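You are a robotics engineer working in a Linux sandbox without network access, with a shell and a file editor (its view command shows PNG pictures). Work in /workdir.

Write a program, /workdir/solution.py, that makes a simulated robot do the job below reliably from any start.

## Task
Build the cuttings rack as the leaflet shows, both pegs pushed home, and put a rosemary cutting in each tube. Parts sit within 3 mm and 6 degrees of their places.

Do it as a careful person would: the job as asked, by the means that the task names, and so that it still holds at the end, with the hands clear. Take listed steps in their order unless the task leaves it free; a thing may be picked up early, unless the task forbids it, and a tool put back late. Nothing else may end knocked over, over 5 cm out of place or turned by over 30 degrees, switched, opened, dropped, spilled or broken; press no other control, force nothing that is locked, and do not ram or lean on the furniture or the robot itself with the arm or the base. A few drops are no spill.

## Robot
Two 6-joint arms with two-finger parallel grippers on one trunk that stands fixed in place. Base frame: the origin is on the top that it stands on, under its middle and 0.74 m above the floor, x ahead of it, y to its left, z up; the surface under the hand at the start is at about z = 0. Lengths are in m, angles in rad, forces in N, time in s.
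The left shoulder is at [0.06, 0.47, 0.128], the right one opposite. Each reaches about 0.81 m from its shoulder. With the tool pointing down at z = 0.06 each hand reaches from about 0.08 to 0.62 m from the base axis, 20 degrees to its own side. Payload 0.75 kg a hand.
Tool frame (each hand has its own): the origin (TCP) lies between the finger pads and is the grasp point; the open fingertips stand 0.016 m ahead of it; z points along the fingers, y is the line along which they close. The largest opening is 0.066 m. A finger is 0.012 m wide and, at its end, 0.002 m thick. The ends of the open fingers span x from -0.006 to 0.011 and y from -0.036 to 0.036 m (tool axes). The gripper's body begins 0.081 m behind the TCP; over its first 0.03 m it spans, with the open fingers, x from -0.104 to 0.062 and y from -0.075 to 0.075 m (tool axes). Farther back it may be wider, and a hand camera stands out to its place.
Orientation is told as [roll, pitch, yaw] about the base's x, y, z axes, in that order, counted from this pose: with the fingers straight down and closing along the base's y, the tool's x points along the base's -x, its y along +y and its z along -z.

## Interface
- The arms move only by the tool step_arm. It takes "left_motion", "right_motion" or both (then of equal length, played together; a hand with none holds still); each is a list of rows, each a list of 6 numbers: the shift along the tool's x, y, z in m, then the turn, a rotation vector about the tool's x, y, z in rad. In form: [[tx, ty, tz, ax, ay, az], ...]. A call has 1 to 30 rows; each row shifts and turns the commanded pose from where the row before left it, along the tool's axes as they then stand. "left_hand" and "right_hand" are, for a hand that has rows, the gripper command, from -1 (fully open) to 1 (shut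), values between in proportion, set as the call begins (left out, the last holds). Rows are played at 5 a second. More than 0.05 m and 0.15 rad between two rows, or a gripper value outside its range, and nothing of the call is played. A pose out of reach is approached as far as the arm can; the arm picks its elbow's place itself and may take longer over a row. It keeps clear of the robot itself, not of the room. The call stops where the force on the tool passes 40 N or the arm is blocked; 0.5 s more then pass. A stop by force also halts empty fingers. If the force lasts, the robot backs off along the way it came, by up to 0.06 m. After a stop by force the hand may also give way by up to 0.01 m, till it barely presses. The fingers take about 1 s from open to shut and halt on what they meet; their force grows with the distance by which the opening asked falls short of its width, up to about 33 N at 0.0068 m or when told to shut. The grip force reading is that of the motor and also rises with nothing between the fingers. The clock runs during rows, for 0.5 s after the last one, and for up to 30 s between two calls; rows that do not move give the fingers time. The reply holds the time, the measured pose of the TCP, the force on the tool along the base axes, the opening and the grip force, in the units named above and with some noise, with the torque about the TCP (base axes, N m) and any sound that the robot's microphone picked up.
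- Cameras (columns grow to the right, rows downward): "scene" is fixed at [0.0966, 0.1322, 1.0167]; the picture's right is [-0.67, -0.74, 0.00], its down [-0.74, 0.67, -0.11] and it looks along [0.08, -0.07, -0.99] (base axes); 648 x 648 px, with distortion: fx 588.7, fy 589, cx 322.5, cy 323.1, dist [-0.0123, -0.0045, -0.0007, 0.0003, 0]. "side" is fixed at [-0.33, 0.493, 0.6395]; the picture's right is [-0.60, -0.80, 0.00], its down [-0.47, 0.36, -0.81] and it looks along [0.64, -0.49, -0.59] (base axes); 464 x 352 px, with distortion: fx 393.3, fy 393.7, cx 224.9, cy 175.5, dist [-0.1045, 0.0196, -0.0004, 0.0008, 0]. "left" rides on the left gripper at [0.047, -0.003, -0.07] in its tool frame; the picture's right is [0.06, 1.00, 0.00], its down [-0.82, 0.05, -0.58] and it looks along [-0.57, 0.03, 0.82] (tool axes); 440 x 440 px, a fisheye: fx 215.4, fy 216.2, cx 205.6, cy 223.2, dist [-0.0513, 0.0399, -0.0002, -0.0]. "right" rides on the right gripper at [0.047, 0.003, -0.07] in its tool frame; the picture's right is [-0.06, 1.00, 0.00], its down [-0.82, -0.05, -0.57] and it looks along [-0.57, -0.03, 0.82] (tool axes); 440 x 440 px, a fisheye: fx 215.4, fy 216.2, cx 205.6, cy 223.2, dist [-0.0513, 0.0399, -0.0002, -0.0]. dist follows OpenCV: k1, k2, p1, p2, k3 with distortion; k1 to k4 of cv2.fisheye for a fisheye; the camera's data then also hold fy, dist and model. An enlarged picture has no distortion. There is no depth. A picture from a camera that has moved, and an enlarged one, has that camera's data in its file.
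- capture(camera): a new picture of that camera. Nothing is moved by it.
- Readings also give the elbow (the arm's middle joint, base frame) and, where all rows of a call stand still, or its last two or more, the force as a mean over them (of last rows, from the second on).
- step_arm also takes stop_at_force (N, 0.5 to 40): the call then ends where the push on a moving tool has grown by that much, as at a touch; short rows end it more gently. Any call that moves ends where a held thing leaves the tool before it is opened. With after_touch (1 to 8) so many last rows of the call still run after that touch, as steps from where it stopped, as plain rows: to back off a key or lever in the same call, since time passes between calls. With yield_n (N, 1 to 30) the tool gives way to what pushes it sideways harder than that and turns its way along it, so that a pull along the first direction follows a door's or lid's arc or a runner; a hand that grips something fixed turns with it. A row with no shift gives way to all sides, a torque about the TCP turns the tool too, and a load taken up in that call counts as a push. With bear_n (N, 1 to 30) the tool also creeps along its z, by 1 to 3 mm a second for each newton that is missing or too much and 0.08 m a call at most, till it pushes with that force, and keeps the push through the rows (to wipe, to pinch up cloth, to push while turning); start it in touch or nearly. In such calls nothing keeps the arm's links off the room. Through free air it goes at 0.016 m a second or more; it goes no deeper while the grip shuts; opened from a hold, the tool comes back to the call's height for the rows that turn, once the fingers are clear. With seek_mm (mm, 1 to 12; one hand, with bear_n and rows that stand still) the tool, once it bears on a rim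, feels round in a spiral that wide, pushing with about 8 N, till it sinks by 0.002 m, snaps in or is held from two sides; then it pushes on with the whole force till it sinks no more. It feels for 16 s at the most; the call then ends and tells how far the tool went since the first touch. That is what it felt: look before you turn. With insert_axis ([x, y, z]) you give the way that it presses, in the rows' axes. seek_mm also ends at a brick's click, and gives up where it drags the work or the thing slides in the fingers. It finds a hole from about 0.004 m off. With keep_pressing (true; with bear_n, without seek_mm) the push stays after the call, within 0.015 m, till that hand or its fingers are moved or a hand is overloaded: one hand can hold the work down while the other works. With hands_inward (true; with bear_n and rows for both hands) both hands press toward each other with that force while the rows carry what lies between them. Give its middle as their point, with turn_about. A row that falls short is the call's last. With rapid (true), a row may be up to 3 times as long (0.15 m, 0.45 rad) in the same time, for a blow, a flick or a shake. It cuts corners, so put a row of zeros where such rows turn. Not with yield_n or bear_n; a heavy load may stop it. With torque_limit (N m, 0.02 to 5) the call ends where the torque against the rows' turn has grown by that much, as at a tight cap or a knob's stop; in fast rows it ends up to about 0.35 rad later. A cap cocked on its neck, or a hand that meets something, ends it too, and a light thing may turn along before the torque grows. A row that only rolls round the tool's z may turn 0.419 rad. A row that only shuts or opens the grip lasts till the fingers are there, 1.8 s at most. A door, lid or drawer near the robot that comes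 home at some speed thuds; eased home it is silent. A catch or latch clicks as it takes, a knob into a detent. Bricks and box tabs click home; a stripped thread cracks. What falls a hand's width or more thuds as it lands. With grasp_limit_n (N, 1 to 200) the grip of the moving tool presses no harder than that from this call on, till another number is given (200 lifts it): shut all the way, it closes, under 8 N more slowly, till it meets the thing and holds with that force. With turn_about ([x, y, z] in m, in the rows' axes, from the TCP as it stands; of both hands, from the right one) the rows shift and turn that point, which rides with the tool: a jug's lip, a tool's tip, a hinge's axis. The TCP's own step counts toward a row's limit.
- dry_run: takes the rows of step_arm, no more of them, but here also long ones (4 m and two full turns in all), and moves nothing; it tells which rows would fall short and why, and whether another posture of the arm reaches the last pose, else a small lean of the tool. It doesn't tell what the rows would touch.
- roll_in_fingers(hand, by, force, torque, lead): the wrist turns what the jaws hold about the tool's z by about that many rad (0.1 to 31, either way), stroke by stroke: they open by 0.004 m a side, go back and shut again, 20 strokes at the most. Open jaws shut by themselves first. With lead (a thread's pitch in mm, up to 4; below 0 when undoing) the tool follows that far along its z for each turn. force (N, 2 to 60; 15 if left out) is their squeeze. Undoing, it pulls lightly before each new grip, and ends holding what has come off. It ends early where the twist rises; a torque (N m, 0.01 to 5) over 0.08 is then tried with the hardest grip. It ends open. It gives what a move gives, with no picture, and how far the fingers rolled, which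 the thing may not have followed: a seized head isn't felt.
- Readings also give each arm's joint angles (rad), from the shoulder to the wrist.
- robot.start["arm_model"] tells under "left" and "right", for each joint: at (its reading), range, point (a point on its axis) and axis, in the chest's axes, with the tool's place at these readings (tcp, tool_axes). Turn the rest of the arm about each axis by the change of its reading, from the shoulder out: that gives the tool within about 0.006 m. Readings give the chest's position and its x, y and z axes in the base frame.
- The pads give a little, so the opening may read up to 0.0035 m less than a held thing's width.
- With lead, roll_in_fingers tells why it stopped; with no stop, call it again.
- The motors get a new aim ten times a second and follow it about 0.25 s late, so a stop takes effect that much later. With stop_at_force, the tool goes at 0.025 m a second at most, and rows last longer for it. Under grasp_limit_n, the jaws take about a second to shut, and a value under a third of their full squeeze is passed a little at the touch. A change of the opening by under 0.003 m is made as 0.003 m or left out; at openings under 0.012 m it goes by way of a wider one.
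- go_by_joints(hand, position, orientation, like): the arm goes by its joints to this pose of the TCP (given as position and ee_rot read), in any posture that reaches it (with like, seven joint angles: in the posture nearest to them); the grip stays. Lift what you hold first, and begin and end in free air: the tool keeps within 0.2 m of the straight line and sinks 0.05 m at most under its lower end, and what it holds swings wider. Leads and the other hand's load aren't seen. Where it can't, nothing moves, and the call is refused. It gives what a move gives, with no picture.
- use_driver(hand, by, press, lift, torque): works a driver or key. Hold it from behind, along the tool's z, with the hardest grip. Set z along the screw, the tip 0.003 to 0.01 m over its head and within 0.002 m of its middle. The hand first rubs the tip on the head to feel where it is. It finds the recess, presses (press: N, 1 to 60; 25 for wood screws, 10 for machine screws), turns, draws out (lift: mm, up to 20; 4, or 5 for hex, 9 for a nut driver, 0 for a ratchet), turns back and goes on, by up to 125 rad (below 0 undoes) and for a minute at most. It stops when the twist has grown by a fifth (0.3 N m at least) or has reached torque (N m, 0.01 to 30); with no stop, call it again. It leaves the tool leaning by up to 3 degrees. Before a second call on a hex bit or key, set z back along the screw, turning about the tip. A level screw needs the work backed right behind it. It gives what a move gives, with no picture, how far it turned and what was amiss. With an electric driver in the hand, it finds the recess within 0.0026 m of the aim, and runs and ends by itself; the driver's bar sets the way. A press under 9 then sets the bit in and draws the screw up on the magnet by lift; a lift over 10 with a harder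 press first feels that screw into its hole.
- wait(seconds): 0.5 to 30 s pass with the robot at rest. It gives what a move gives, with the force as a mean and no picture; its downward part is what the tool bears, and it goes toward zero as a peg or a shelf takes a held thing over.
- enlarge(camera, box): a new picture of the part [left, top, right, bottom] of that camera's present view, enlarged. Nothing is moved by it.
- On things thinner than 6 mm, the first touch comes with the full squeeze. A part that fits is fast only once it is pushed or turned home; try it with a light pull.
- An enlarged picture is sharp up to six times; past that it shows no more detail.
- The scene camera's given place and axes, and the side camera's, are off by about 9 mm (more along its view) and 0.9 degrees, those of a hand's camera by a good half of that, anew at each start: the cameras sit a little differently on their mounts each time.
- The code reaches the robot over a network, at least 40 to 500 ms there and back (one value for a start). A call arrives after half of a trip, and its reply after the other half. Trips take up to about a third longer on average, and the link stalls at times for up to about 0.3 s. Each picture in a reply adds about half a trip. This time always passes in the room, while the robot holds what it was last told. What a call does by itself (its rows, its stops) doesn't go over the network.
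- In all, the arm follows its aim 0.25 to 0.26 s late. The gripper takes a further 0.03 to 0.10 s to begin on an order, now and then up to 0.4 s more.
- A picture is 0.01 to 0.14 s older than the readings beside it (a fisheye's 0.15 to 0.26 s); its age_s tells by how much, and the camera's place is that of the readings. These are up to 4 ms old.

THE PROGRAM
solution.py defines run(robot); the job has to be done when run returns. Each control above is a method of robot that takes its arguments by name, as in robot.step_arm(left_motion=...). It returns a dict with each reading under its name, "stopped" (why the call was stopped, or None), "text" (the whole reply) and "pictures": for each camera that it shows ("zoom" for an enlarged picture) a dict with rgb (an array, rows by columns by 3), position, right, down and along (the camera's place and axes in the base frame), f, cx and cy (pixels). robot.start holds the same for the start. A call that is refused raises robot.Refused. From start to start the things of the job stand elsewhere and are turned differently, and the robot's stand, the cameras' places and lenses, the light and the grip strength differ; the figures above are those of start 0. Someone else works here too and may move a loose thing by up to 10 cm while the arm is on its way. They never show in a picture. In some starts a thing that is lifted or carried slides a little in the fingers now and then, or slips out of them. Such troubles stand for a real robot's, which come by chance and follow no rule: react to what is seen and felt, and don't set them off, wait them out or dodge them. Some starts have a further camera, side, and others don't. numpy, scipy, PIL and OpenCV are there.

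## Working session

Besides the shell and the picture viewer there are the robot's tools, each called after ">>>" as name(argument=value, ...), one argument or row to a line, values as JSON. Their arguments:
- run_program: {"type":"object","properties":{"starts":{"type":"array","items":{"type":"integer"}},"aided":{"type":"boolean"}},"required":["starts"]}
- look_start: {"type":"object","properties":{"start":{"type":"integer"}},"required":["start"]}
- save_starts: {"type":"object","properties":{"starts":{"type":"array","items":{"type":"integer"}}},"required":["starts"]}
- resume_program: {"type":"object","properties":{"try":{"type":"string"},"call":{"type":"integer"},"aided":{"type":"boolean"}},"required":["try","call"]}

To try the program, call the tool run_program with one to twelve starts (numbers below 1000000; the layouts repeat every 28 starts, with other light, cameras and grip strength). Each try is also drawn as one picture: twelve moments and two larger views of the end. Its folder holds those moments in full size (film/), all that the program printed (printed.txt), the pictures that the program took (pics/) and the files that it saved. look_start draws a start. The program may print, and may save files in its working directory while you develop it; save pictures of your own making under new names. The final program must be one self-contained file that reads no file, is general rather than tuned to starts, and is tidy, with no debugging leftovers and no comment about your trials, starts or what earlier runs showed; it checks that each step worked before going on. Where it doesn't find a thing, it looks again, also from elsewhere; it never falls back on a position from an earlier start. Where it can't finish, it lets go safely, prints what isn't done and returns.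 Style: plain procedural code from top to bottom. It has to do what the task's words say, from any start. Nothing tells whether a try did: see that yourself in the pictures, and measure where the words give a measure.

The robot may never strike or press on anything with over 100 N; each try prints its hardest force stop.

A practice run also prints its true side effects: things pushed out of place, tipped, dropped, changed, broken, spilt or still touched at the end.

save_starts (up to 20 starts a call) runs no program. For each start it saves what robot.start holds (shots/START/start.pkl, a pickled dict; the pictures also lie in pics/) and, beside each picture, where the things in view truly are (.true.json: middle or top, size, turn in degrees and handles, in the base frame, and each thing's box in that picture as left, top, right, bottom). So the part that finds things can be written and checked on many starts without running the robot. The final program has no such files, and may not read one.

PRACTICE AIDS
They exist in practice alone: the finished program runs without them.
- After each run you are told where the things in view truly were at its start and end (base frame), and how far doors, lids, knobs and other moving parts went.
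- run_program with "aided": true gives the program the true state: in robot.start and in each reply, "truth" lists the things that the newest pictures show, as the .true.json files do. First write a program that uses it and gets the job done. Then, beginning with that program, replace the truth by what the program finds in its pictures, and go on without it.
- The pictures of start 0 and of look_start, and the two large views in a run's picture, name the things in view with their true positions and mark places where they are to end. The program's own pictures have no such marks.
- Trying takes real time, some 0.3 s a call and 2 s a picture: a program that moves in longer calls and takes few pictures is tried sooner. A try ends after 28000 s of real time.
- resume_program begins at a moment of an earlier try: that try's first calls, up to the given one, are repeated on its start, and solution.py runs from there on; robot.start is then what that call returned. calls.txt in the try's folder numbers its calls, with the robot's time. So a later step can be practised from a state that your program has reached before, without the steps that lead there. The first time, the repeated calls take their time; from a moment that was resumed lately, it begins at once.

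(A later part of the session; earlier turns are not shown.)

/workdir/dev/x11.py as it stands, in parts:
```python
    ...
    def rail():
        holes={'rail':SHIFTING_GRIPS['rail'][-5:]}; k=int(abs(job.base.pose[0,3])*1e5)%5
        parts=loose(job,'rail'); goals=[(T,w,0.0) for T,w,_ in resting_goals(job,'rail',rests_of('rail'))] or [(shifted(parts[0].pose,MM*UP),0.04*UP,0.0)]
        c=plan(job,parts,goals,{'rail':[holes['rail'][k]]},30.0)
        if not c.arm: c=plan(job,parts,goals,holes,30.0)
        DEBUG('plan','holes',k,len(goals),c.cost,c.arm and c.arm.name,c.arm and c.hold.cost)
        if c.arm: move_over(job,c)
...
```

>>> run_program(
  starts=[164,165,166,167,168,169],
)

```text
start 164: the program ran to its end; ended at 1154 s after 655 calls; force stops 0; side effects: none; picture: runs/042_start164/film.png
truly, at the start (base frame, m): slate base middle [0.186, 0.069, 0.012], turned 120.0 degrees; oak rail middle [0.365, 0.069, 0.008], turned -93.0 degrees; oak upright middle [0.376, 0.265, 0.081], turned -90.0 degrees; walnut peg middle [0.254, 0.28, 0.05], turned -88.0 degrees; clear tube middle [0.226, 0.325, 0.067], turned -90.0 degrees; clear tube middle [0.286, 0.325, 0.067], turned -90.0 degrees; clear tube middle [0.346, 0.325, 0.067], turned -90.0 degrees; clear tube middle [0.406, 0.325, 0.067], turned -90.0 degrees; oak upright middle [0.376, -0.165, 0.091], turned -90.0 degrees; walnut peg middle [0.278, -0.189, 0.06], turned -85.0 degrees; corked cutting middle [0.013, -0.142, 0.015], turned 72.0 degrees; corked cutting middle [0.209, -0.296, 0.015], turned 123.0 degrees; corked cutting middle [0.532, -0.283, 0.014], turned -6.0 degrees; corked cutting middle [0.462, -0.282, 0.014], turned 115.0 degrees; rack leaflet middle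 [0.588, 0.013, 0.133], turned -96.0 degrees; water tank middle [0.399, -0.355, 0.05], turned -90.0 degrees
truly, at the end (base frame, m): slate base middle [0.186, 0.069, 0.012], turned 120.0 degrees; oak rail middle [0.186, 0.068, 0.092], turned -60.0 degrees; oak upright middle [0.123, 0.176, 0.065], turned 120.0 degrees; walnut peg middle [0.134, 0.183, 0.104], turned 120.0 degrees; clear tube middle [0.146, 0.136, 0.071], turned -119.0 degrees; clear tube middle [0.198, 0.046, 0.071], turned -134.0 degrees; clear tube middle [0.225, 0.0, 0.071], turned -135.0 degrees; clear tube middle [0.173, 0.091, 0.071], turned -149.0 degrees; oak upright middle [0.249, -0.04, 0.065], turned -60.0 degrees; walnut peg middle [0.26, -0.033, 0.104], turned 120.0 degrees; corked cutting middle [0.147, 0.137, 0.138], turned -111.0 degrees; corked cutting middle [0.225, 0.001, 0.138], turned -93.0 degrees; corked cutting middle [0.173, 0.091, 0.138], turned 113.0 degrees; corked cutting middle [0.198, 0.047, 0.138], turned 67.0 degrees; pipe cross middle [0.284, -0.465, 0.021], turned -90.0 degrees; waterer base middle [0.309, -0.7, 0.022], turned -90.0 degrees
The rack is built and planted.

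start 165: the program ran to its end; ended at 1308 s after 744 calls; force stops 0; side effects: none; picture: runs/042_start165/film.png
truly, at the start (base frame, m): slate base middle [0.222, 0.0, 0.012], turned 81.0 degrees; oak rail middle [0.35, 0.017, 0.008], turned -96.0 degrees; oak upright middle [0.376, 0.215, 0.081], turned -90.0 degrees; walnut peg middle [0.295, 0.209, 0.05], turned -50.0 degrees; clear tube middle [0.226, 0.275, 0.067], turned -90.0 degrees; clear tube middle [0.286, 0.275, 0.067], turned -90.0 degrees; clear tube middle [0.346, 0.275, 0.067], turned -90.0 degrees; clear tube middle [0.406, 0.275, 0.067], turned -90.0 degrees; oak upright middle [0.376, -0.215, 0.091], turned -90.0 degrees; walnut peg middle [0.275, -0.234, 0.06], turned -28.0 degrees; corked cutting middle [0.17, -0.263, 0.015], turned -23.0 degrees; corked cutting middle [0.474, -0.26, 0.015], turned -137.0 degrees; corked cutting middle [0.407, -0.335, 0.015], turned 84.0 degrees; corked cutting middle [0.331, -0.326, 0.014], turned -75.0 degrees; rack leaflet middle [0.592, 0.096, 0.133], turned -91.0 degrees; water tank middle [0.399, -0.405, 0.05], turned -90.0 degrees
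truly, at the end (base frame, m): slate base middle [0.222, 0.0, 0.012], turned 81.0 degrees; oak rail middle [0.223, 0.0, 0.092], turned -99.0 degrees; oak upright middle [0.242, 0.123, 0.065], turned -99.0 degrees; walnut peg middle [0.255, 0.121, 0.104], turned 82.0 degrees; clear tube middle [0.235, 0.077, 0.071], turned -100.0 degrees; clear tube middle [0.226, 0.025, 0.071], turned -114.0 degrees; clear tube middle [0.218, -0.026, 0.071], turned -129.0 degrees; clear tube middle [0.21, -0.077, 0.071], turned -167.0 degrees; oak upright middle [0.203, -0.124, 0.065], turned -99.0 degrees; walnut peg middle [0.217, -0.126, 0.104], turned 80.0 degrees; corked cutting middle [0.226, 0.026, 0.138], turned -178.0 degrees; corked cutting middle [0.234, 0.077, 0.138], turned 48.0 degrees; corked cutting middle [0.218, -0.026, 0.138], turned -126.0 degrees; corked cutting middle [0.21, -0.077, 0.138], turned -155.0 degrees; pipe cross middle [0.284, -0.515, 0.021], turned -90.0 degrees; waterer base middle [0.309, -0.75, 0.022], turned -90.0 degrees
Setback: the left arm was stopped: stopped in row 7 (left hand): the held thing left the tool; the commanded pose is now the measured one
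The rack is built and planted.

start 166: the program ran to its end; ended at 1322 s after 706 calls; force stops 0; side effects: none; picture: runs/042_start166/film.png
truly, at the start (base frame, m): slate base middle [0.256, 0.0, 0.012], turned -90.0 degrees; oak rail middle [0.441, 0.011, 0.008], turned 90.0 degrees; oak upright middle [0.376, 0.215, 0.081], turned -90.0 degrees; walnut peg middle [0.276, 0.222, 0.05], turned -94.0 degrees; clear tube middle [0.226, 0.275, 0.067], turned -90.0 degrees; clear tube middle [0.286, 0.275, 0.067], turned -90.0 degrees; clear tube middle [0.346, 0.275, 0.067], turned -90.0 degrees; clear tube middle [0.406, 0.275, 0.067], turned -90.0 degrees; oak upright middle [0.376, -0.215, 0.091], turned -90.0 degrees; walnut peg middle [0.256, -0.23, 0.06], turned -79.0 degrees; corked cutting middle [0.354, -0.111, 0.015], turned 29.0 degrees; corked cutting middle [0.121, -0.023, 0.015], turned 54.0 degrees; corked cutting middle [0.122, -0.104, 0.015], turned -131.0 degrees; corked cutting middle [0.467, -0.291, 0.014], turned 166.0 degrees; rack leaflet middle [0.602, 0.037, 0.133], turned -89.0 degrees; water tank middle [0.399, -0.405, 0.05], turned -90.0 degrees
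truly, at the end (base frame, m): slate base middle [0.256, 0.0, 0.012], turned -90.0 degrees; oak rail middle [0.256, 0.0, 0.092], turned 90.0 degrees; oak upright middle [0.256, 0.125, 0.065], turned -90.0 degrees; walnut peg middle [0.243, 0.124, 0.104], turned -90.0 degrees; clear tube middle [0.256, 0.026, 0.071], turned -91.0 degrees; clear tube middle [0.257, -0.027, 0.071], turned -105.0 degrees; clear tube middle [0.256, -0.078, 0.071], turned -90.0 degrees; clear tube middle [0.257, 0.078, 0.071], turned -120.0 degrees; oak upright middle [0.256, -0.125, 0.065], turned -90.0 degrees; walnut peg middle [0.242, -0.126, 0.104], turned -90.0 degrees; corked cutting middle [0.256, -0.079, 0.138], turned 120.0 degrees; corked cutting middle [0.257, -0.027, 0.138], turned 107.0 degrees; corked cutting middle [0.257, 0.078, 0.138], turned -34.0 degrees; corked cutting middle [0.256, 0.026, 0.138], turned -109.0 degrees; pipe cross middle [0.284, -0.515, 0.021], turned -90.0 degrees; waterer base middle [0.309, -0.75, 0.022], turned -90.0 degrees
Setback: the left arm was stopped: stopped in row 7 (left hand): the held thing left the tool; the commanded pose is now the measured one
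The rack is built and planted.

start 167: the program ran to its end; ended at 1266 s after 669 calls; force stops 0; side effects: none; picture: runs/042_start167/film.png
truly, at the start (base frame, m): slate base middle [0.256, 0.1, 0.012], turned -90.0 degrees; oak rail middle [0.394, 0.104, 0.008], turned -86.0 degrees; oak upright middle [0.376, 0.315, 0.081], turned -90.0 degrees; walnut peg middle [0.259, 0.328, 0.05], turned -79.0 degrees; clear tube middle [0.226, 0.375, 0.067], turned -90.0 degrees; clear tube middle [0.286, 0.375, 0.067], turned -90.0 degrees; clear tube middle [0.346, 0.375, 0.067], turned -90.0 degrees; clear tube middle [0.406, 0.375, 0.067], turned -90.0 degrees; oak upright middle [0.376, -0.115, 0.091], turned -90.0 degrees; walnut peg middle [0.28, -0.135, 0.06], turned -75.0 degrees; corked cutting middle [0.24, -0.277, 0.014], turned -139.0 degrees; corked cutting middle [0.148, 0.119, 0.015], turned -151.0 degrees; corked cutting middle [0.179, -0.281, 0.015], turned -101.0 degrees; corked cutting middle [0.113, -0.023, 0.015], turned 43.0 degrees; rack leaflet middle [0.576, 0.006, 0.133], turned -91.0 degrees; water tank middle [0.399, -0.305, 0.05], turned -90.0 degrees
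truly, at the end (base frame, m): slate base middle [0.256, 0.1, 0.012], turned -90.0 degrees; oak rail middle [0.256, 0.1, 0.092], turned -90.0 degrees; oak upright middle [0.256, 0.225, 0.065], turned -90.0 degrees; walnut peg middle [0.243, 0.225, 0.104], turned -90.0 degrees; clear tube middle [0.256, 0.178, 0.071], turned -119.0 degrees; clear tube middle [0.256, 0.126, 0.071], turned -121.0 degrees; clear tube middle [0.256, 0.073, 0.071], turned -135.0 degrees; clear tube middle [0.255, 0.021, 0.071], turned -135.0 degrees; oak upright middle [0.256, -0.025, 0.065], turned -90.0 degrees; walnut peg middle [0.243, -0.025, 0.104], turned -90.0 degrees; corked cutting middle [0.256, 0.021, 0.138], turned 108.0 degrees; corked cutting middle [0.257, 0.178, 0.138], turned -29.0 degrees; corked cutting middle [0.256, 0.127, 0.138], turned -161.0 degrees; corked cutting middle [0.255, 0.074, 0.138], turned -171.0 degrees; waterer base middle [0.309, -0.65, 0.022], turned -90.0 degrees; pipe cross middle [0.284, -0.415, 0.021], turned -90.0 degrees
The rack is built and planted.

start 168: the program ran to its end; ended at 1227 s after 635 calls; force stops 0; side effects: none; picture: runs/042_start168/film.png
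truly, at the start (base frame, m): slate base middle [0.192, 0.134, 0.012], turned 54.0 degrees; oak rail middle [0.386, 0.122, 0.008], turned -89.0 degrees; oak upright middle [0.376, 0.315, 0.081], turned -90.0 degrees; walnut peg middle [0.264, 0.321, 0.05], turned -86.0 degrees; clear tube middle [0.226, 0.375, 0.067], turned -90.0 degrees; clear tube middle [0.286, 0.375, 0.067], turned -90.0 degrees; clear tube middle [0.346, 0.375, 0.067], turned -90.0 degrees; clear tube middle [0.406, 0.375, 0.067], turned -90.0 degrees; oak upright middle [0.376, -0.115, 0.091], turned -90.0 degrees; walnut peg middle [0.273, -0.132, 0.06], turned -75.0 degrees; corked cutting middle [0.272, -0.07, 0.014], turned -105.0 degrees; corked cutting middle [0.466, -0.162, 0.015], turned -158.0 degrees; corked cutting middle [0.371, -0.224, 0.015], turned 76.0 degrees; corked cutting middle [0.089, -0.241, 0.015], turned -172.0 degrees; rack leaflet middle [0.598, 0.116, 0.133], turned -85.0 degrees; water tank middle [0.399, -0.305, 0.05], turned -90.0 degrees
truly, at the end (base frame, m): slate base middle [0.192, 0.134, 0.012], turned 54.0 degrees; oak rail middle [0.192, 0.134, 0.092], turned -126.0 degrees; oak upright middle [0.119, 0.033, 0.065], turned -126.0 degrees; walnut peg middle [0.276, 0.228, 0.104], turned 54.0 degrees; clear tube middle [0.237, 0.197, 0.071], turned -141.0 degrees; clear tube middle [0.207, 0.154, 0.071], turned -157.0 degrees; clear tube middle [0.177, 0.113, 0.071], turned -155.0 degrees; clear tube middle [0.146, 0.071, 0.071], turned -156.0 degrees; oak upright middle [0.265, 0.236, 0.065], turned 54.0 degrees; walnut peg middle [0.13, 0.025, 0.104], turned 55.0 degrees; corked cutting middle [0.207, 0.154, 0.138], turned 65.0 degrees; corked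 cutting middle [0.177, 0.114, 0.138], turned -169.0 degrees; corked cutting middle [0.146, 0.072, 0.138], turned 36.0 degrees; corked cutting middle [0.236, 0.197, 0.138], turned 175.0 degrees; waterer base middle [0.309, -0.65, 0.022], turned -90.0 degrees; pipe cross middle [0.284, -0.415, 0.021], turned -90.0 degrees
The rack is built and planted.

start 169: the program ran to its end; ended at 1510 s after 758 calls; force stops 0; side effects: none; picture: runs/042_start169/film.png
truly, at the start (base frame, m): slate base middle [0.275, 0.048, 0.012], turned 98.0 degrees; oak rail middle [0.121, 0.065, 0.008], turned -82.0 degrees; oak upright middle [0.326, 0.265, 0.081], turned -90.0 degrees; walnut peg middle [0.205, 0.269, 0.05], turned -86.0 degrees; clear tube middle [0.176, 0.325, 0.067], turned -90.0 degrees; clear tube middle [0.236, 0.325, 0.067], turned -90.0 degrees; clear tube middle [0.296, 0.325, 0.067], turned -90.0 degrees; clear tube middle [0.356, 0.325, 0.067], turned -90.0 degrees; oak upright middle [0.326, -0.165, 0.091], turned -90.0 degrees; walnut peg middle [0.221, -0.182, 0.06], turned -89.0 degrees; corked cutting middle [0.313, -0.267, 0.014], turned -79.0 degrees; corked cutting middle [0.029, -0.15, 0.015], turned 85.0 degrees; corked cutting middle [0.123, -0.297, 0.015], turned 106.0 degrees; corked cutting middle [0.112, -0.211, 0.015], turned 163.0 degrees; tank strainer middle [0.384, -0.445, 0.016], turned -90.0 degrees; tank lid middle [0.389, -0.535, 0.015], turned -90.0 degrees
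truly, at the end (base frame, m): slate base middle [0.275, 0.048, 0.012], turned 98.0 degrees; oak rail middle [0.275, 0.048, 0.092], turned -82.0 degrees; oak upright middle [0.257, 0.171, 0.065], turned -82.0 degrees; walnut peg middle [0.27, 0.173, 0.104], turned 98.0 degrees; clear tube middle [0.263, 0.126, 0.071], turned -157.0 degrees; clear tube middle [0.271, 0.073, 0.071], turned -112.0 degrees; clear tube middle [0.279, 0.022, 0.071], turned -127.0 degrees; clear tube middle [0.287, -0.029, 0.071], turned -127.0 degrees; oak upright middle [0.294, -0.076, 0.065], turned -82.0 degrees; walnut peg middle [0.307, -0.074, 0.104], turned 98.0 degrees; corked cutting middle [0.287, -0.029, 0.138], turned 35.0 degrees; corked cutting middle [0.263, 0.126, 0.138], turned 118.0 degrees; corked cutting middle [0.271, 0.073, 0.138], turned 115.0 degrees; corked cutting middle [0.279, 0.022, 0.138], turned -170.0 degrees; waterer base middle [0.259, -0.7, 0.022], turned -90.0 degrees; pipe cross middle [0.234, -0.465, 0.021], turned -90.0 degrees
Setback: the cutting is not where it was
The rack is built and planted.
```

```bash
cd /workdir; cmp solution.py final_v4.py && echo same; for s in 165 166; do echo == $s; grep -n -i "left the tool\|thud" runs/042_start$s/calls.txt | cut -c1-260 | head -5; done; head -3 runs/042_start165/calls.txt | cut -c1-300; for s in 164 165 166 167 168 169; do ls runs/042_start$s/pics | wc -l; done
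```

```text
same
== 165
== 166
1 4.6 s step_arm
2 5.4 s go_by_joints
3 9.6 s step_arm
376
426
392
382
368
436
```

View /workdir/runs/042_start166/film.png

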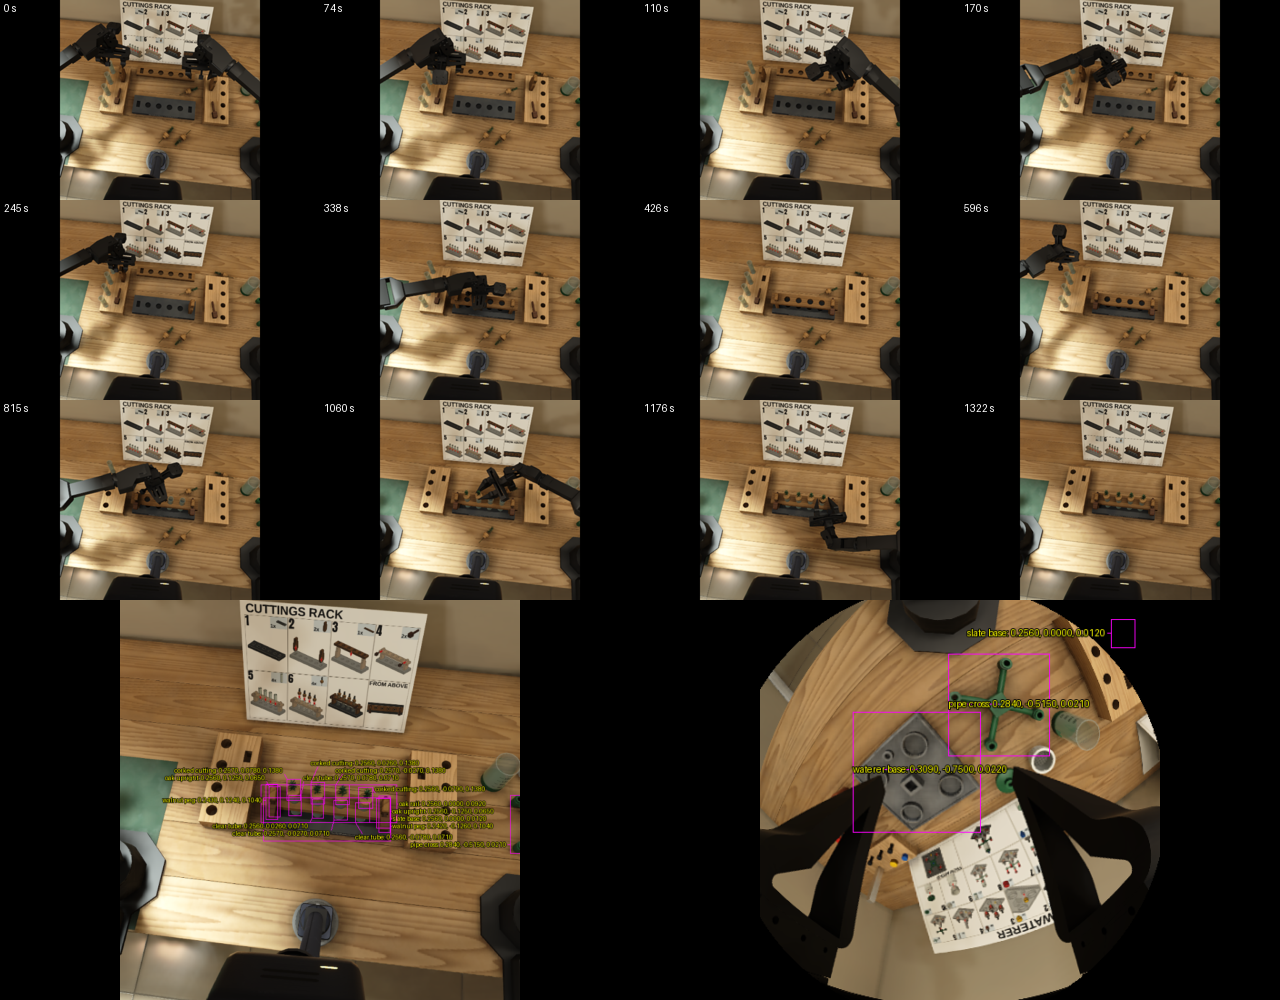

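>>> run_program(
  starts=[146,147,148,149,150,151],
)

```text
start 146: the program ran to its end; ended at 1192 s after 649 calls; force stops 0; side effects: none; picture: runs/043_start146/film.png
truly, at the start (base frame, m): slate base middle [0.285, 0.108, 0.012], turned -95.0 degrees; oak rail middle [0.393, 0.1, 0.008], turned -89.0 degrees; oak upright middle [0.376, 0.315, 0.081], turned -90.0 degrees; walnut peg middle [0.275, 0.324, 0.05], turned -98.0 degrees; clear tube middle [0.226, 0.375, 0.067], turned -90.0 degrees; clear tube middle [0.286, 0.375, 0.067], turned -90.0 degrees; clear tube middle [0.346, 0.375, 0.067], turned -90.0 degrees; clear tube middle [0.406, 0.375, 0.067], turned -90.0 degrees; oak upright middle [0.376, -0.115, 0.091], turned -90.0 degrees; walnut peg middle [0.261, -0.133, 0.06], turned 149.0 degrees; corked cutting middle [0.161, -0.057, 0.014], turned -31.0 degrees; corked cutting middle [0.121, 0.087, 0.015], turned -153.0 degrees; corked cutting middle [0.147, -0.143, 0.014], turned -177.0 degrees; corked cutting middle [0.247, -0.294, 0.015], turned -104.0 degrees; tank lid middle [0.439, -0.485, 0.015], turned -90.0 degrees; tank strainer middle [0.434, -0.395, 0.016], turned -90.0 degrees
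truly, at the end (base frame, m): slate base middle [0.285, 0.108, 0.012], turned -95.0 degrees; oak rail middle [0.285, 0.107, 0.092], turned -95.0 degrees; oak upright middle [0.296, 0.232, 0.065], turned -95.0 degrees; walnut peg middle [0.282, 0.233, 0.104], turned -94.0 degrees; clear tube middle [0.292, 0.185, 0.071], turned -125.0 degrees; clear tube middle [0.288, 0.133, 0.071], turned -110.0 degrees; clear tube middle [0.284, 0.083, 0.071], turned -140.0 degrees; clear tube middle [0.279, 0.03, 0.071], turned -140.0 degrees; oak upright middle [0.275, -0.017, 0.065], turned -95.0 degrees; walnut peg middle [0.261, -0.016, 0.104], turned -95.0 degrees; corked cutting middle [0.288, 0.132, 0.138], turned 120.0 degrees; corked cutting middle [0.292, 0.185, 0.138], turned -56.0 degrees; corked cutting middle [0.284, 0.083, 0.138], turned -77.0 degrees; corked cutting middle [0.279, 0.03, 0.138], turned 34.0 degrees; waterer base middle [0.309, -0.65, 0.022], turned -90.0 degrees; pipe cross middle [0.284, -0.415, 0.021], turned -90.0 degrees
Setback: the cutting is not where it was
The rack is built and planted.

start 147: the program ran to its end; ended at 1417 s after 708 calls; force stops 0; side effects: none; picture: runs/043_start147/film.png
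truly, at the start (base frame, m): slate base middle [0.282, -0.103, 0.012], turned -94.0 degrees; oak rail middle [0.4, -0.108, 0.008], turned -89.0 degrees; oak upright middle [0.376, 0.115, 0.081], turned -90.0 degrees; walnut peg middle [0.264, 0.117, 0.05], turned -63.0 degrees; clear tube middle [0.226, 0.175, 0.067], turned -90.0 degrees; clear tube middle [0.286, 0.175, 0.067], turned -90.0 degrees; clear tube middle [0.346, 0.175, 0.067], turned -90.0 degrees; clear tube middle [0.406, 0.175, 0.067], turned -90.0 degrees; oak upright middle [0.376, -0.315, 0.091], turned -90.0 degrees; walnut peg middle [0.28, -0.323, 0.06], turned -87.0 degrees; corked cutting middle [0.473, -0.456, 0.015], turned -10.0 degrees; corked cutting middle [0.196, -0.082, 0.014], turned -55.0 degrees; corked cutting middle [0.072, -0.141, 0.015], turned -119.0 degrees; corked cutting middle [0.293, -0.483, 0.015], turned 137.0 degrees; water tank middle [0.399, -0.505, 0.05], turned -90.0 degrees; rack leaflet middle [0.581, -0.114, 0.133], turned -90.0 degrees
truly, at the end (base frame, m): slate base middle [0.282, -0.103, 0.012], turned -94.0 degrees; oak rail middle [0.282, -0.103, 0.092], turned -94.0 degrees; oak upright middle [0.291, 0.021, 0.065], turned -94.0 degrees; walnut peg middle [0.277, 0.022, 0.104], turned -93.0 degrees; clear tube middle [0.276, -0.18, 0.071], turned -49.0 degrees; clear tube middle [0.287, -0.026, 0.071], turned -139.0 degrees; clear tube middle [0.284, -0.079, 0.071], turned -139.0 degrees; clear tube middle [0.28, -0.13, 0.071], turned -50.0 degrees; oak upright middle [0.273, -0.228, 0.065], turned -94.0 degrees; walnut peg middle [0.26, -0.227, 0.104], turned -95.0 degrees; corked cutting middle [0.276, -0.18, 0.138], turned 92.0 degrees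; corked cutting middle [0.287, -0.026, 0.138], turned 83.0 degrees; corked cutting middle [0.28, -0.13, 0.138], turned 104.0 degrees; corked cutting middle [0.284, -0.079, 0.138], turned 96.0 degrees; pipe cross middle [0.284, -0.615, 0.021], turned -90.0 degrees; water tank middle [0.399, -0.505, 0.05], turned -90.0 degrees
Setback: the cutting is not where it seemed to be
The rack is built and planted.

start 148: the program ran to its end; ended at 1306 s after 724 calls; force stops 0; side effects: none; picture: runs/043_start148/film.png
truly, at the start (base frame, m): slate base middle [0.228, 0.037, 0.012], turned -89.0 degrees; oak rail middle [0.321, 0.073, 0.008], turned -91.0 degrees; oak upright middle [0.326, 0.265, 0.081], turned -90.0 degrees; walnut peg middle [0.205, 0.275, 0.05], turned -94.0 degrees; clear tube middle [0.176, 0.325, 0.067], turned -90.0 degrees; clear tube middle [0.236, 0.325, 0.067], turned -90.0 degrees; clear tube middle [0.296, 0.325, 0.067], turned -90.0 degrees; clear tube middle [0.356, 0.325, 0.067], turned -90.0 degrees; oak upright middle [0.326, -0.165, 0.091], turned -90.0 degrees; walnut peg middle [0.202, -0.183, 0.06], turned -90.0 degrees; corked cutting middle [0.121, -0.222, 0.015], turned 23.0 degrees; corked cutting middle [0.462, -0.235, 0.015], turned 156.0 degrees; corked cutting middle [0.015, -0.27, 0.015], turned 78.0 degrees; corked cutting middle [0.254, -0.318, 0.015], turned 68.0 degrees; tank strainer middle [0.384, -0.445, 0.016], turned -90.0 degrees; tank lid middle [0.389, -0.535, 0.015], turned -90.0 degrees
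truly, at the end (base frame, m): slate base middle [0.229, 0.037, 0.012], turned -89.0 degrees; oak rail middle [0.229, 0.037, 0.092], turned -89.0 degrees; oak upright middle [0.226, 0.162, 0.065], turned -89.0 degrees; walnut peg middle [0.213, 0.161, 0.104], turned -89.0 degrees; clear tube middle [0.228, 0.115, 0.071], turned -104.0 degrees; clear tube middle [0.228, 0.063, 0.071], turned -119.0 degrees; clear tube middle [0.23, -0.04, 0.071], turned -120.0 degrees; clear tube middle [0.229, 0.011, 0.071], turned -149.0 degrees; oak upright middle [0.231, -0.088, 0.065], turned -89.0 degrees; walnut peg middle [0.218, -0.088, 0.104], turned -89.0 degrees; corked cutting middle [0.23, -0.04, 0.138], turned 51.0 degrees; corked cutting middle [0.229, 0.063, 0.138], turned -179.0 degrees; corked cutting middle [0.228, 0.116, 0.138], turned -134.0 degrees; corked cutting middle [0.23, 0.011, 0.138], turned -121.0 degrees; waterer base middle [0.259, -0.7, 0.022], turned -90.0 degrees; pipe cross middle [0.234, -0.465, 0.021], turned -90.0 degrees
The rack is built and planted.

start 149: the program ran to its end; ended at 1218 s after 743 calls; force stops 0; side effects: none; picture: runs/043_start149/film.png
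truly, at the start (base frame, m): slate base middle [0.196, 0.008, 0.012], turned 58.0 degrees; oak rail middle [0.391, 0.014, 0.008], turned -92.0 degrees; oak upright middle [0.376, 0.215, 0.081], turned -90.0 degrees; walnut peg middle [0.245, 0.222, 0.05], turned -88.0 degrees; clear tube middle [0.226, 0.275, 0.067], turned -90.0 degrees; clear tube middle [0.286, 0.275, 0.067], turned -90.0 degrees; clear tube middle [0.346, 0.275, 0.067], turned -90.0 degrees; clear tube middle [0.406, 0.275, 0.067], turned -90.0 degrees; oak upright middle [0.376, -0.215, 0.091], turned -90.0 degrees; walnut peg middle [0.261, -0.22, 0.06], turned 94.0 degrees; corked cutting middle [0.489, -0.252, 0.015], turned -115.0 degrees; corked cutting middle [0.238, -0.413, 0.014], turned -174.0 degrees; corked cutting middle [0.16, -0.191, 0.015], turned -83.0 degrees; corked cutting middle [0.153, -0.246, 0.015], turned 57.0 degrees; rack leaflet middle [0.581, 0.033, 0.133], turned -93.0 degrees; water tank middle [0.399, -0.405, 0.05], turned -90.0 degrees
truly, at the end (base frame, m): slate base middle [0.194, 0.009, 0.012], turned 57.0 degrees; oak rail middle [0.194, 0.009, 0.092], turned -123.0 degrees; oak upright middle [0.262, 0.114, 0.065], turned -123.0 degrees; walnut peg middle [0.273, 0.107, 0.104], turned 57.0 degrees; clear tube middle [0.208, 0.031, 0.071], turned -123.0 degrees; clear tube middle [0.236, 0.075, 0.071], turned -123.0 degrees; clear tube middle [0.18, -0.014, 0.071], turned -137.0 degrees; clear tube middle [0.152, -0.057, 0.071], turned -130.0 degrees; oak upright middle [0.126, -0.096, 0.065], turned 57.0 degrees; walnut peg middle [0.138, -0.103, 0.104], turned 58.0 degrees; corked cutting middle [0.237, 0.075, 0.138], turned -132.0 degrees;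 corked cutting middle [0.209, 0.031, 0.138], turned 60.0 degrees; corked cutting middle [0.152, -0.057, 0.138], turned 149.0 degrees; corked cutting middle [0.18, -0.013, 0.138], turned -133.0 degrees; pipe cross middle [0.284, -0.515, 0.021], turned -89.0 degrees; waterer base middle [0.309, -0.75, 0.022], turned -90.0 degrees
The rack is built and planted.

start 150: the program ran to its end; ended at 1379 s after 631 calls; force stops 0; side effects: none; picture: runs/043_start150/film.png
truly, at the start (base frame, m): slate base middle [0.277, 0.004, 0.012], turned -97.0 degrees; oak rail middle [0.413, 0.011, 0.008], turned -81.0 degrees; oak upright middle [0.376, 0.215, 0.081], turned -90.0 degrees; walnut peg middle [0.27, 0.216, 0.05], turned -88.0 degrees; clear tube middle [0.226, 0.275, 0.067], turned -90.0 degrees; clear tube middle [0.286, 0.275, 0.067], turned -90.0 degrees; clear tube middle [0.346, 0.275, 0.067], turned -90.0 degrees; clear tube middle [0.406, 0.275, 0.067], turned -90.0 degrees; oak upright middle [0.376, -0.215, 0.091], turned -90.0 degrees; walnut peg middle [0.276, -0.24, 0.06], turned -76.0 degrees; corked cutting middle [0.075, -0.249, 0.015], turned -127.0 degrees; corked cutting middle [0.139, -0.176, 0.014], turned 177.0 degrees; corked cutting middle [0.318, -0.37, 0.014], turned 4.0 degrees; corked cutting middle [0.371, -0.331, 0.014], turned -77.0 degrees; rack leaflet middle [0.585, -0.095, 0.133], turned -89.0 degrees; water tank middle [0.399, -0.405, 0.05], turned -90.0 degrees
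truly, at the end (base frame, m): slate base middle [0.277, 0.004, 0.012], turned -97.0 degrees; oak rail middle [0.277, 0.004, 0.092], turned -97.0 degrees; oak upright middle [0.293, 0.128, 0.065], turned -97.0 degrees; walnut peg middle [0.28, 0.13, 0.104], turned -97.0 degrees; clear tube middle [0.287, 0.081, 0.071], turned -97.0 degrees; clear tube middle [0.28, 0.029, 0.071], turned -112.0 degrees; clear tube middle [0.274, -0.022, 0.071], turned -128.0 degrees; clear tube middle [0.267, -0.073, 0.071], turned -158.0 degrees; oak upright middle [0.261, -0.12, 0.065], turned -97.0 degrees; walnut peg middle [0.247, -0.118, 0.104], turned -97.0 degrees; corked cutting middle [0.287, 0.081, 0.138], turned -147.0 degrees; corked cutting middle [0.28, 0.029, 0.138], turned 122.0 degrees; corked cutting middle [0.274, -0.022, 0.138], turned 93.0 degrees; corked cutting middle [0.267, -0.074, 0.138], turned -153.0 degrees; pipe cross middle [0.284, -0.515, 0.021], turned -90.0 degrees; waterer base middle [0.309, -0.75, 0.022], turned -90.0 degrees
Setback: the cutting is not where it was
The rack is built and planted.

start 151: the program ran to its end; ended at 1313 s after 702 calls; force stops 0; side effects: none; picture: runs/043_start151/film.png
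truly, at the start (base frame, m): slate base middle [0.201, 0.035, 0.012], turned -89.0 degrees; oak rail middle [0.391, 0.007, 0.008], turned -90.0 degrees; oak upright middle [0.376, 0.215, 0.081], turned -90.0 degrees; walnut peg middle [0.248, 0.226, 0.05], turned -93.0 degrees; clear tube middle [0.226, 0.275, 0.067], turned -90.0 degrees; clear tube middle [0.286, 0.275, 0.067], turned -90.0 degrees; clear tube middle [0.346, 0.275, 0.067], turned -90.0 degrees; clear tube middle [0.406, 0.275, 0.067], turned -90.0 degrees; oak upright middle [0.376, -0.215, 0.091], turned -90.0 degrees; walnut peg middle [0.26, -0.228, 0.06], turned -87.0 degrees; corked cutting middle [0.074, -0.178, 0.015], turned 63.0 degrees; corked cutting middle [0.296, -0.169, 0.015], turned -102.0 degrees; corked cutting middle [0.209, -0.356, 0.015], turned -70.0 degrees; corked cutting middle [0.439, -0.107, 0.014], turned 179.0 degrees; rack leaflet middle [0.553, 0.009, 0.133], turned -90.0 degrees; water tank middle [0.399, -0.405, 0.05], turned -90.0 degrees
truly, at the end (base frame, m): slate base middle [0.201, 0.035, 0.012], turned -89.0 degrees; oak rail middle [0.202, 0.035, 0.092], turned -90.0 degrees; oak upright middle [0.2, 0.16, 0.065], turned -90.0 degrees; walnut peg middle [0.187, 0.16, 0.104], turned -89.0 degrees; clear tube middle [0.201, 0.114, 0.071], turned -105.0 degrees; clear tube middle [0.202, 0.01, 0.071], turned -119.0 degrees; clear tube middle [0.202, 0.061, 0.071], turned -134.0 degrees; clear tube middle [0.202, -0.042, 0.071], turned -134.0 degrees; oak upright middle [0.203, -0.089, 0.065], turned -90.0 degrees; walnut peg middle [0.189, -0.089, 0.104], turned -90.0 degrees; corked cutting middle [0.202, 0.114, 0.138], turned -142.0 degrees; corked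 cutting middle [0.201, -0.041, 0.138], turned -131.0 degrees; corked cutting middle [0.203, 0.01, 0.138], turned -116.0 degrees; corked cutting middle [0.203, 0.061, 0.138], turned -76.0 degrees; pipe cross middle [0.284, -0.515, 0.021], turned -90.0 degrees; waterer base middle [0.309, -0.75, 0.022], turned -90.0 degrees
Setback: the rail has moved
The rack is built and planted.
```

```bash
cd /workdir; cat > chk4.py <<'EOF'
import numpy as np
# base(x,y,turn) rail(x,y,turn) uprights(x,y,turn) pegs(x,y,turn) tubes cuttings ; true end positions in mm
D={164:((186,69,120),(186,68,-60),[(123,176,120),(249,-40,-60)],[(134,183,120),(260,-33,120)],[(146,136),(198,46),(225,0),(173,91)],[(147,137),(225,1),(173,91),(198,47)]),
165:((222,0,81),(223,0,-99),[(242,123,-99),(203,-124,-99)],[(255,121,82),(217,-126,80)],[(235,77),(226,25),(218,-26),(210,-77)],[(226,26),(234,77),(218,-26),(210,-77)]),
166:((256,0,-90),(256,0,90),[(256,125,-90),(256,-125,-90)],[(243,124,-90),(242,-126,-90)],[(256,26),(257,-27),(256,-78),(257,78)],[(256,-79),(257,-27),(257,78),(256,26)]),
167:((256,100,-90),(256,100,-90),[(256,225,-90),(256,-25,-90)],[(243,225,-90),(243,-25,-90)],[(256,178),(256,126),(256,73),(255,21)],[(256,21),(257,178),(256,127),(255,74)]),
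168:((192,134,54),(192,134,-126),[(119,33,-126),(265,236,54)],[(276,228,54),(130,25,55)],[(237,197),(207,154),(177,113),(146,71)],[(207,154),(177,114),(146,72),(236,197)]),
169:((275,48,98),(275,48,-82),[(257,171,-82),(294,-76,-82)],[(270,173,98),(307,-74,98)],[(263,126),(271,73),(279,22),(287,-29)],[(287,-29),(263,126),(271,73),(279,22)]),
146:((285,108,-95),(285,107,-95),[(296,232,-95),(275,-17,-95)],[(282,233,-94),(261,-16,-95)],[(292,185),(288,133),(284,83),(279,30)],[(288,132),(292,185),(284,83),(279,30)]),
147:((282,-103,-94),(282,-103,-94),[(291,21,-94),(273,-228,-94)],[(277,22,-93),(260,-227,-95)],[(276,-180),(287,-26),(284,-79),(280,-130)],[(276,-180),(287,-26),(280,-130),(284,-79)]),
148:((229,37,-89),(229,37,-89),[(226,162,-89),(231,-88,-89)],[(213,161,-89),(218,-88,-89)],[(228,115),(228,63),(230,-40),(229,11)],[(230,-40),(229,63),(228,116),(230,11)]),
149:((194,9,57),(194,9,-123),[(262,114,-123),(126,-96,57)],[(273,107,57),(138,-103,58)],[(208,31),(236,75),(180,-14),(152,-57)],[(237,75),(209,31),(152,-57),(180,-13)]),
150:((277,4,-97),(277,4,-97),[(293,128,-97),(261,-120,-97)],[(280,130,-97),(247,-118,-97)],[(287,81),(280,29),(274,-22),(267,-73)],[(287,81),(280,29),(274,-22),(267,-74)]),
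151:((201,35,-89),(202,35,-90),[(200,160,-90),(203,-89,-90)],[(187,160,-89),(189,-89,-90)],[(201,114),(202,10),(202,61),(202,-42)],[(202,114),(201,-41),(203,10),(203,61)])}
for s,(b,r,U,P,T,C) in D.items():
    a=np.radians(b[2]); R=np.array([[np.cos(a),np.sin(a)],[-np.sin(a),np.cos(a)]])
    def worst(items,places):
        L=sorted((R@(np.array(p[:2])-b[:2])).tolist() for p in items); return max(np.hypot(*(np.array(l)-p)) for l,p in zip(L,places))
    S=[(x,0) for x in (-78,-26,26,78)]
    print(s,'rail %.1f upright %.1f peg %.1f tube %.1f cutting %.1f mm'%(worst([r],[(0,0)]),worst(U,[(-125,0),(125,0)]),worst(P,[(-125,-13),(125,-13)]),worst(T,S),worst(C,S)),'| peg turn off',max(abs((p[2]-b[2]+180)%360-180) for p in P),'| rail/upright turn off',max(abs((p[2]-b[2]+90)%180-90) for p in [r]+U))
EOF
python chk4.py; cmp solution.py final_v4.py && echo same; cmp solution.py runs/043_start151/solution.py && echo ran; python lint.py solution.py; grep -n -i "debug\|truth\|open(\|pickle\|imwrite\|imread\|start [0-9]\|trial\|earlier run" solution.py; grep -n "^import\|^from\|print(" solution.py; sed -n 1,22p solution.py; tail -12 solution.py
for s in 165 166; do echo == $s; grep -n "wait" runs/042_start$s/calls.txt | head; ls runs/042_start$s/pics | grep -n zoom | awk -F: '{printf "%s ",$2}' | cut -c1-700; echo; done; cat m9.py
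```

```text
164 rail 1.0 upright 1.3 peg 1.1 tube 1.5 cutting 1.1 mm | peg turn off 0 | rail/upright turn off 0
165 rail 1.0 upright 0.8 peg 1.8 tube 0.8 cutting 0.3 mm | peg turn off 1 | rail/upright turn off 0
166 rail 0.0 upright 0.0 peg 1.4 tube 1.4 cutting 1.4 mm | peg turn off 0 | rail/upright turn off 0
167 rail 0.0 upright 0.0 peg 0.0 tube 1.4 cutting 1.0 mm | peg turn off 0 | rail/upright turn off 0
168 rail 0.0 upright 1.0 peg 1.0 tube 1.1 cutting 1.9 mm | peg turn off 1 | rail/upright turn off 0
169 rail 0.0 upright 1.6 peg 1.7 tube 1.4 cutting 1.4 mm | peg turn off 0 | rail/upright turn off 0
146 rail 1.0 upright 1.0 peg 1.2 tube 1.6 cutting 2.0 mm | peg turn off 1 | rail/upright turn off 0
147 rail 0.0 upright 0.7 peg 1.0 tube 1.9 cutting 1.9 mm | peg turn off 1 | rail/upright turn off 0
148 rail 0.0 upright 0.8 peg 1.1 tube 1.1 cutting 1.1 mm | peg turn off 0 | rail/upright turn off 0
149 rail 0.0 upright 0.2 peg 1.2 tube 1.2 cutting 0.9 mm | peg turn off 1 | rail/upright turn off 0
150 rail 0.0 upright 0.8 peg 1.9 tube 0.8 cutting 0.8 mm | peg turn off 0 | rail/upright turn off 0
151 rail 1.0 upright 1.2 peg 1.7 tube 1.7 cutting 2.6 mm | peg turn off 1 | rail/upright turn off 1
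same
ran
unused top ['run']
attrs never read {None}
7:from itertools import islice
8:from types import SimpleNamespace as Record
10:import cv2
11:import numpy as np
12:from scipy.ndimage import distance_transform_edt, map_coordinates
13:from scipy.spatial import ConvexHull
14:from scipy.spatial.transform import Rotation
1996:            print(f"Setback: {setback}")
2008:        print(f"Setback: {setback}")
2023:    print("The rack is built and planted." if done else f"Not done: {left}.")
"""Builds the cuttings rack and plants it: uprights, rail, pegs, tubes, cuttings.

Parts are found by fitting their edges to the pictures. Each arm is first calibrated against the things on the
table. Every part is then looked at, gripped, measured in the fingers, set in and looked at again.
Poses are 4 x 4 matrices in the base frame. Every part goes into its place along its own -z.
"""
from itertools import islice
from types import SimpleNamespace as Record

import cv2
import numpy as np
from scipy.ndimage import distance_transform_edt, map_coordinates
from scipy.spatial import ConvexHull
from scipy.spatial.transform import Rotation

MM = 0.001
UP = np.array([0.0, 0.0, 1.0])


class Setback(Exception):
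    """A step did not work out; the message says how."""

    start = robot.start
    job = Record(robot=robot, arms=[make_arm(start, "left", -1), make_arm(start, "right", 1)],
                 lenses={name: make_picture(data) for name, data in start["pictures"].items()},
                 parts=[], base=None, mast=np.eye(4), places=rack_places(), first_scene=None, height_doubt=0.01,
                 clutter=np.zeros(GRID_SIZE) + GRID_LOW[2] + GRID_STEP * np.arange(GRID_SIZE[2]) - 0.15,
                 votes=np.zeros(np.prod(GRID_SIZE)), last_seen=np.array([0.3, 0.0, 0.0]),
                 tried=[], slack=0.0, ready=False, rng=np.random.default_rng(0))
    done = carry_out(job)
    for arm in job.arms:
        withdraw(job, arm)
    left = ", ".join(spot.kind for spot in job.places if spot.part is None) or "the last check of the seats and pegs"
    print("The rack is built and planted." if done else f"Not done: {left}.")
== 165
456:456 778.4 s wait
006_zoom.json 006_zoom.png 008_zoom.json 008_zoom.png 009_zoom.json 009_zoom.png 010_zoom.json 010_zoom.png 061_zoom.json 061_zoom.png 067_zoom.json 067_zoom.png 293_zoom.json 293_zoom.png 296_zoom.json 296_zoom.png 299_zoom.json 299_zoom.png 311_zoom.json 311_zoom.png 317_zoom.json 317_zoom.png 320_zoom.json 320_zoom.png 322_zoom.json 322_zoom.png 324_zoom.json 324_zoom.png 326_zoom.json 326_zoom.png 344_zoom.json 344_zoom.png 347_zoom.json 347_zoom.png 351_zoom.json 351_zoom.png 356_zoom.json 356_zoom.png 362_zoom.json 362_zoom.png 365_zoom.json 365_zoom.png 368_zoom.json 368_zoom.png 380_zoom.json 380_zoom.png 386_zoom.json 386_zoom.png 389_zoom.json 389_zoom.png 391_zoom.json 391_zoom.pn

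== 166
296:296 595.7 s wait
006_zoom.json 006_zoom.png 007_zoom.json 007_zoom.png 008_zoom.json 008_zoom.png 009_zoom.json 009_zoom.png 061_zoom.json 061_zoom.png 067_zoom.json 067_zoom.png 337_zoom.json 337_zoom.png 338_zoom.json 338_zoom.png 339_zoom.json 339_zoom.png 340_zoom.json 340_zoom.png 357_zoom.json 357_zoom.png 360_zoom.json 360_zoom.png 363_zoom.json 363_zoom.png 375_zoom.json 375_zoom.png 378_zoom.json 378_zoom.png 383_zoom.json 383_zoom.png 389_zoom.json 389_zoom.png 393_zoom.json 393_zoom.png 395_zoom.json 395_zoom.png 397_zoom.json 397_zoom.png 414_zoom.json 414_zoom.png 417_zoom.json 417_zoom.png 421_zoom.json 421_zoom.png 429_zoom.json 429_zoom.png 435_zoom.json 435_zoom.png 438_zoom.json 438_zoom.pn

import sys,glob
from PIL import Image, ImageDraw
d=sys.argv[1]; cols=int(sys.argv[2]); size=int(sys.argv[3]); ns=sys.argv[4:]
W=Image.new('RGB',(cols*size,((len(ns)+cols-1)//cols)*size))
for k,n in enumerate(ns):
    f=glob.glob(f'runs/{d}/pics/{int(n):03d}_*.png')[0]
    im=Image.open(f).convert('RGB').resize((size,size),Image.LANCZOS); ImageDraw.Draw(im).text((4,4),n,fill=(255,255,0))
    W.paste(im,((k%cols)*size,(k//cols)*size))
W.save('v/a.png')
```

```bash
cd /workdir; ls runs/042_start165/pics | grep png | awk -F_ '$1>=425 && $1<=490' | tr '\n' ' '; echo; ls runs/042_start166/pics | grep png | awk -F_ '$1>=270 && $1<=360' | tr '\n' ' '; echo
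python - <<'EOF'
import glob
from PIL import Image, ImageDraw
rows=[]
for s,n in ((165,456),(166,296)):
    F=sorted(glob.glob(f'runs/042_start{s}/pics/*.png'),key=lambda f:int(f.split('/')[-1].split('_')[0]))
    num=lambda f:int(f.split('/')[-1].split('_')[0])
    rows.append([f for f in F if num(f)<n][-2:]+[f for f in F if num(f)>n][:8])
W=Image.new('RGB',(5*320,4*320))
for r,row in enumerate(rows):
    for k,f in enumerate(row):
        im=Image.open(f).convert('RGB').resize((320,320),Image.LANCZOS); ImageDraw.Draw(im).text((4,4),f[14:17]+' '+f.split('/')[-1],fill=(255,255,0))
        W.paste(im,((k%5)*320,(2*r+k//5)*320))
W.save('v/a.png')
EOF
```

```text
428_zoom.png 434_zoom.png 437_zoom.png 439_left.png 440_zoom.png 448_zoom.png 455_zoom.png 458_zoom.png 460_left.png 461_zoom.png 466_zoom.png 472_zoom.png 475_zoom.png 477_zoom.png 479_zoom.png 481_zoom.png 487_left.png 490_left.png 
273_left.png 279_left.png 282_left.png 284_left.png 291_left.png 295_left.png 300_left.png 302_left.png 309_left.png 312_left.png 319_right.png 324_left.png 327_left.png 337_zoom.png 338_zoom.png 339_zoom.png 340_zoom.png 343_right.png 348_left.png 351_left.png 357_zoom.png 359_left.png 360_zoom.png 
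```

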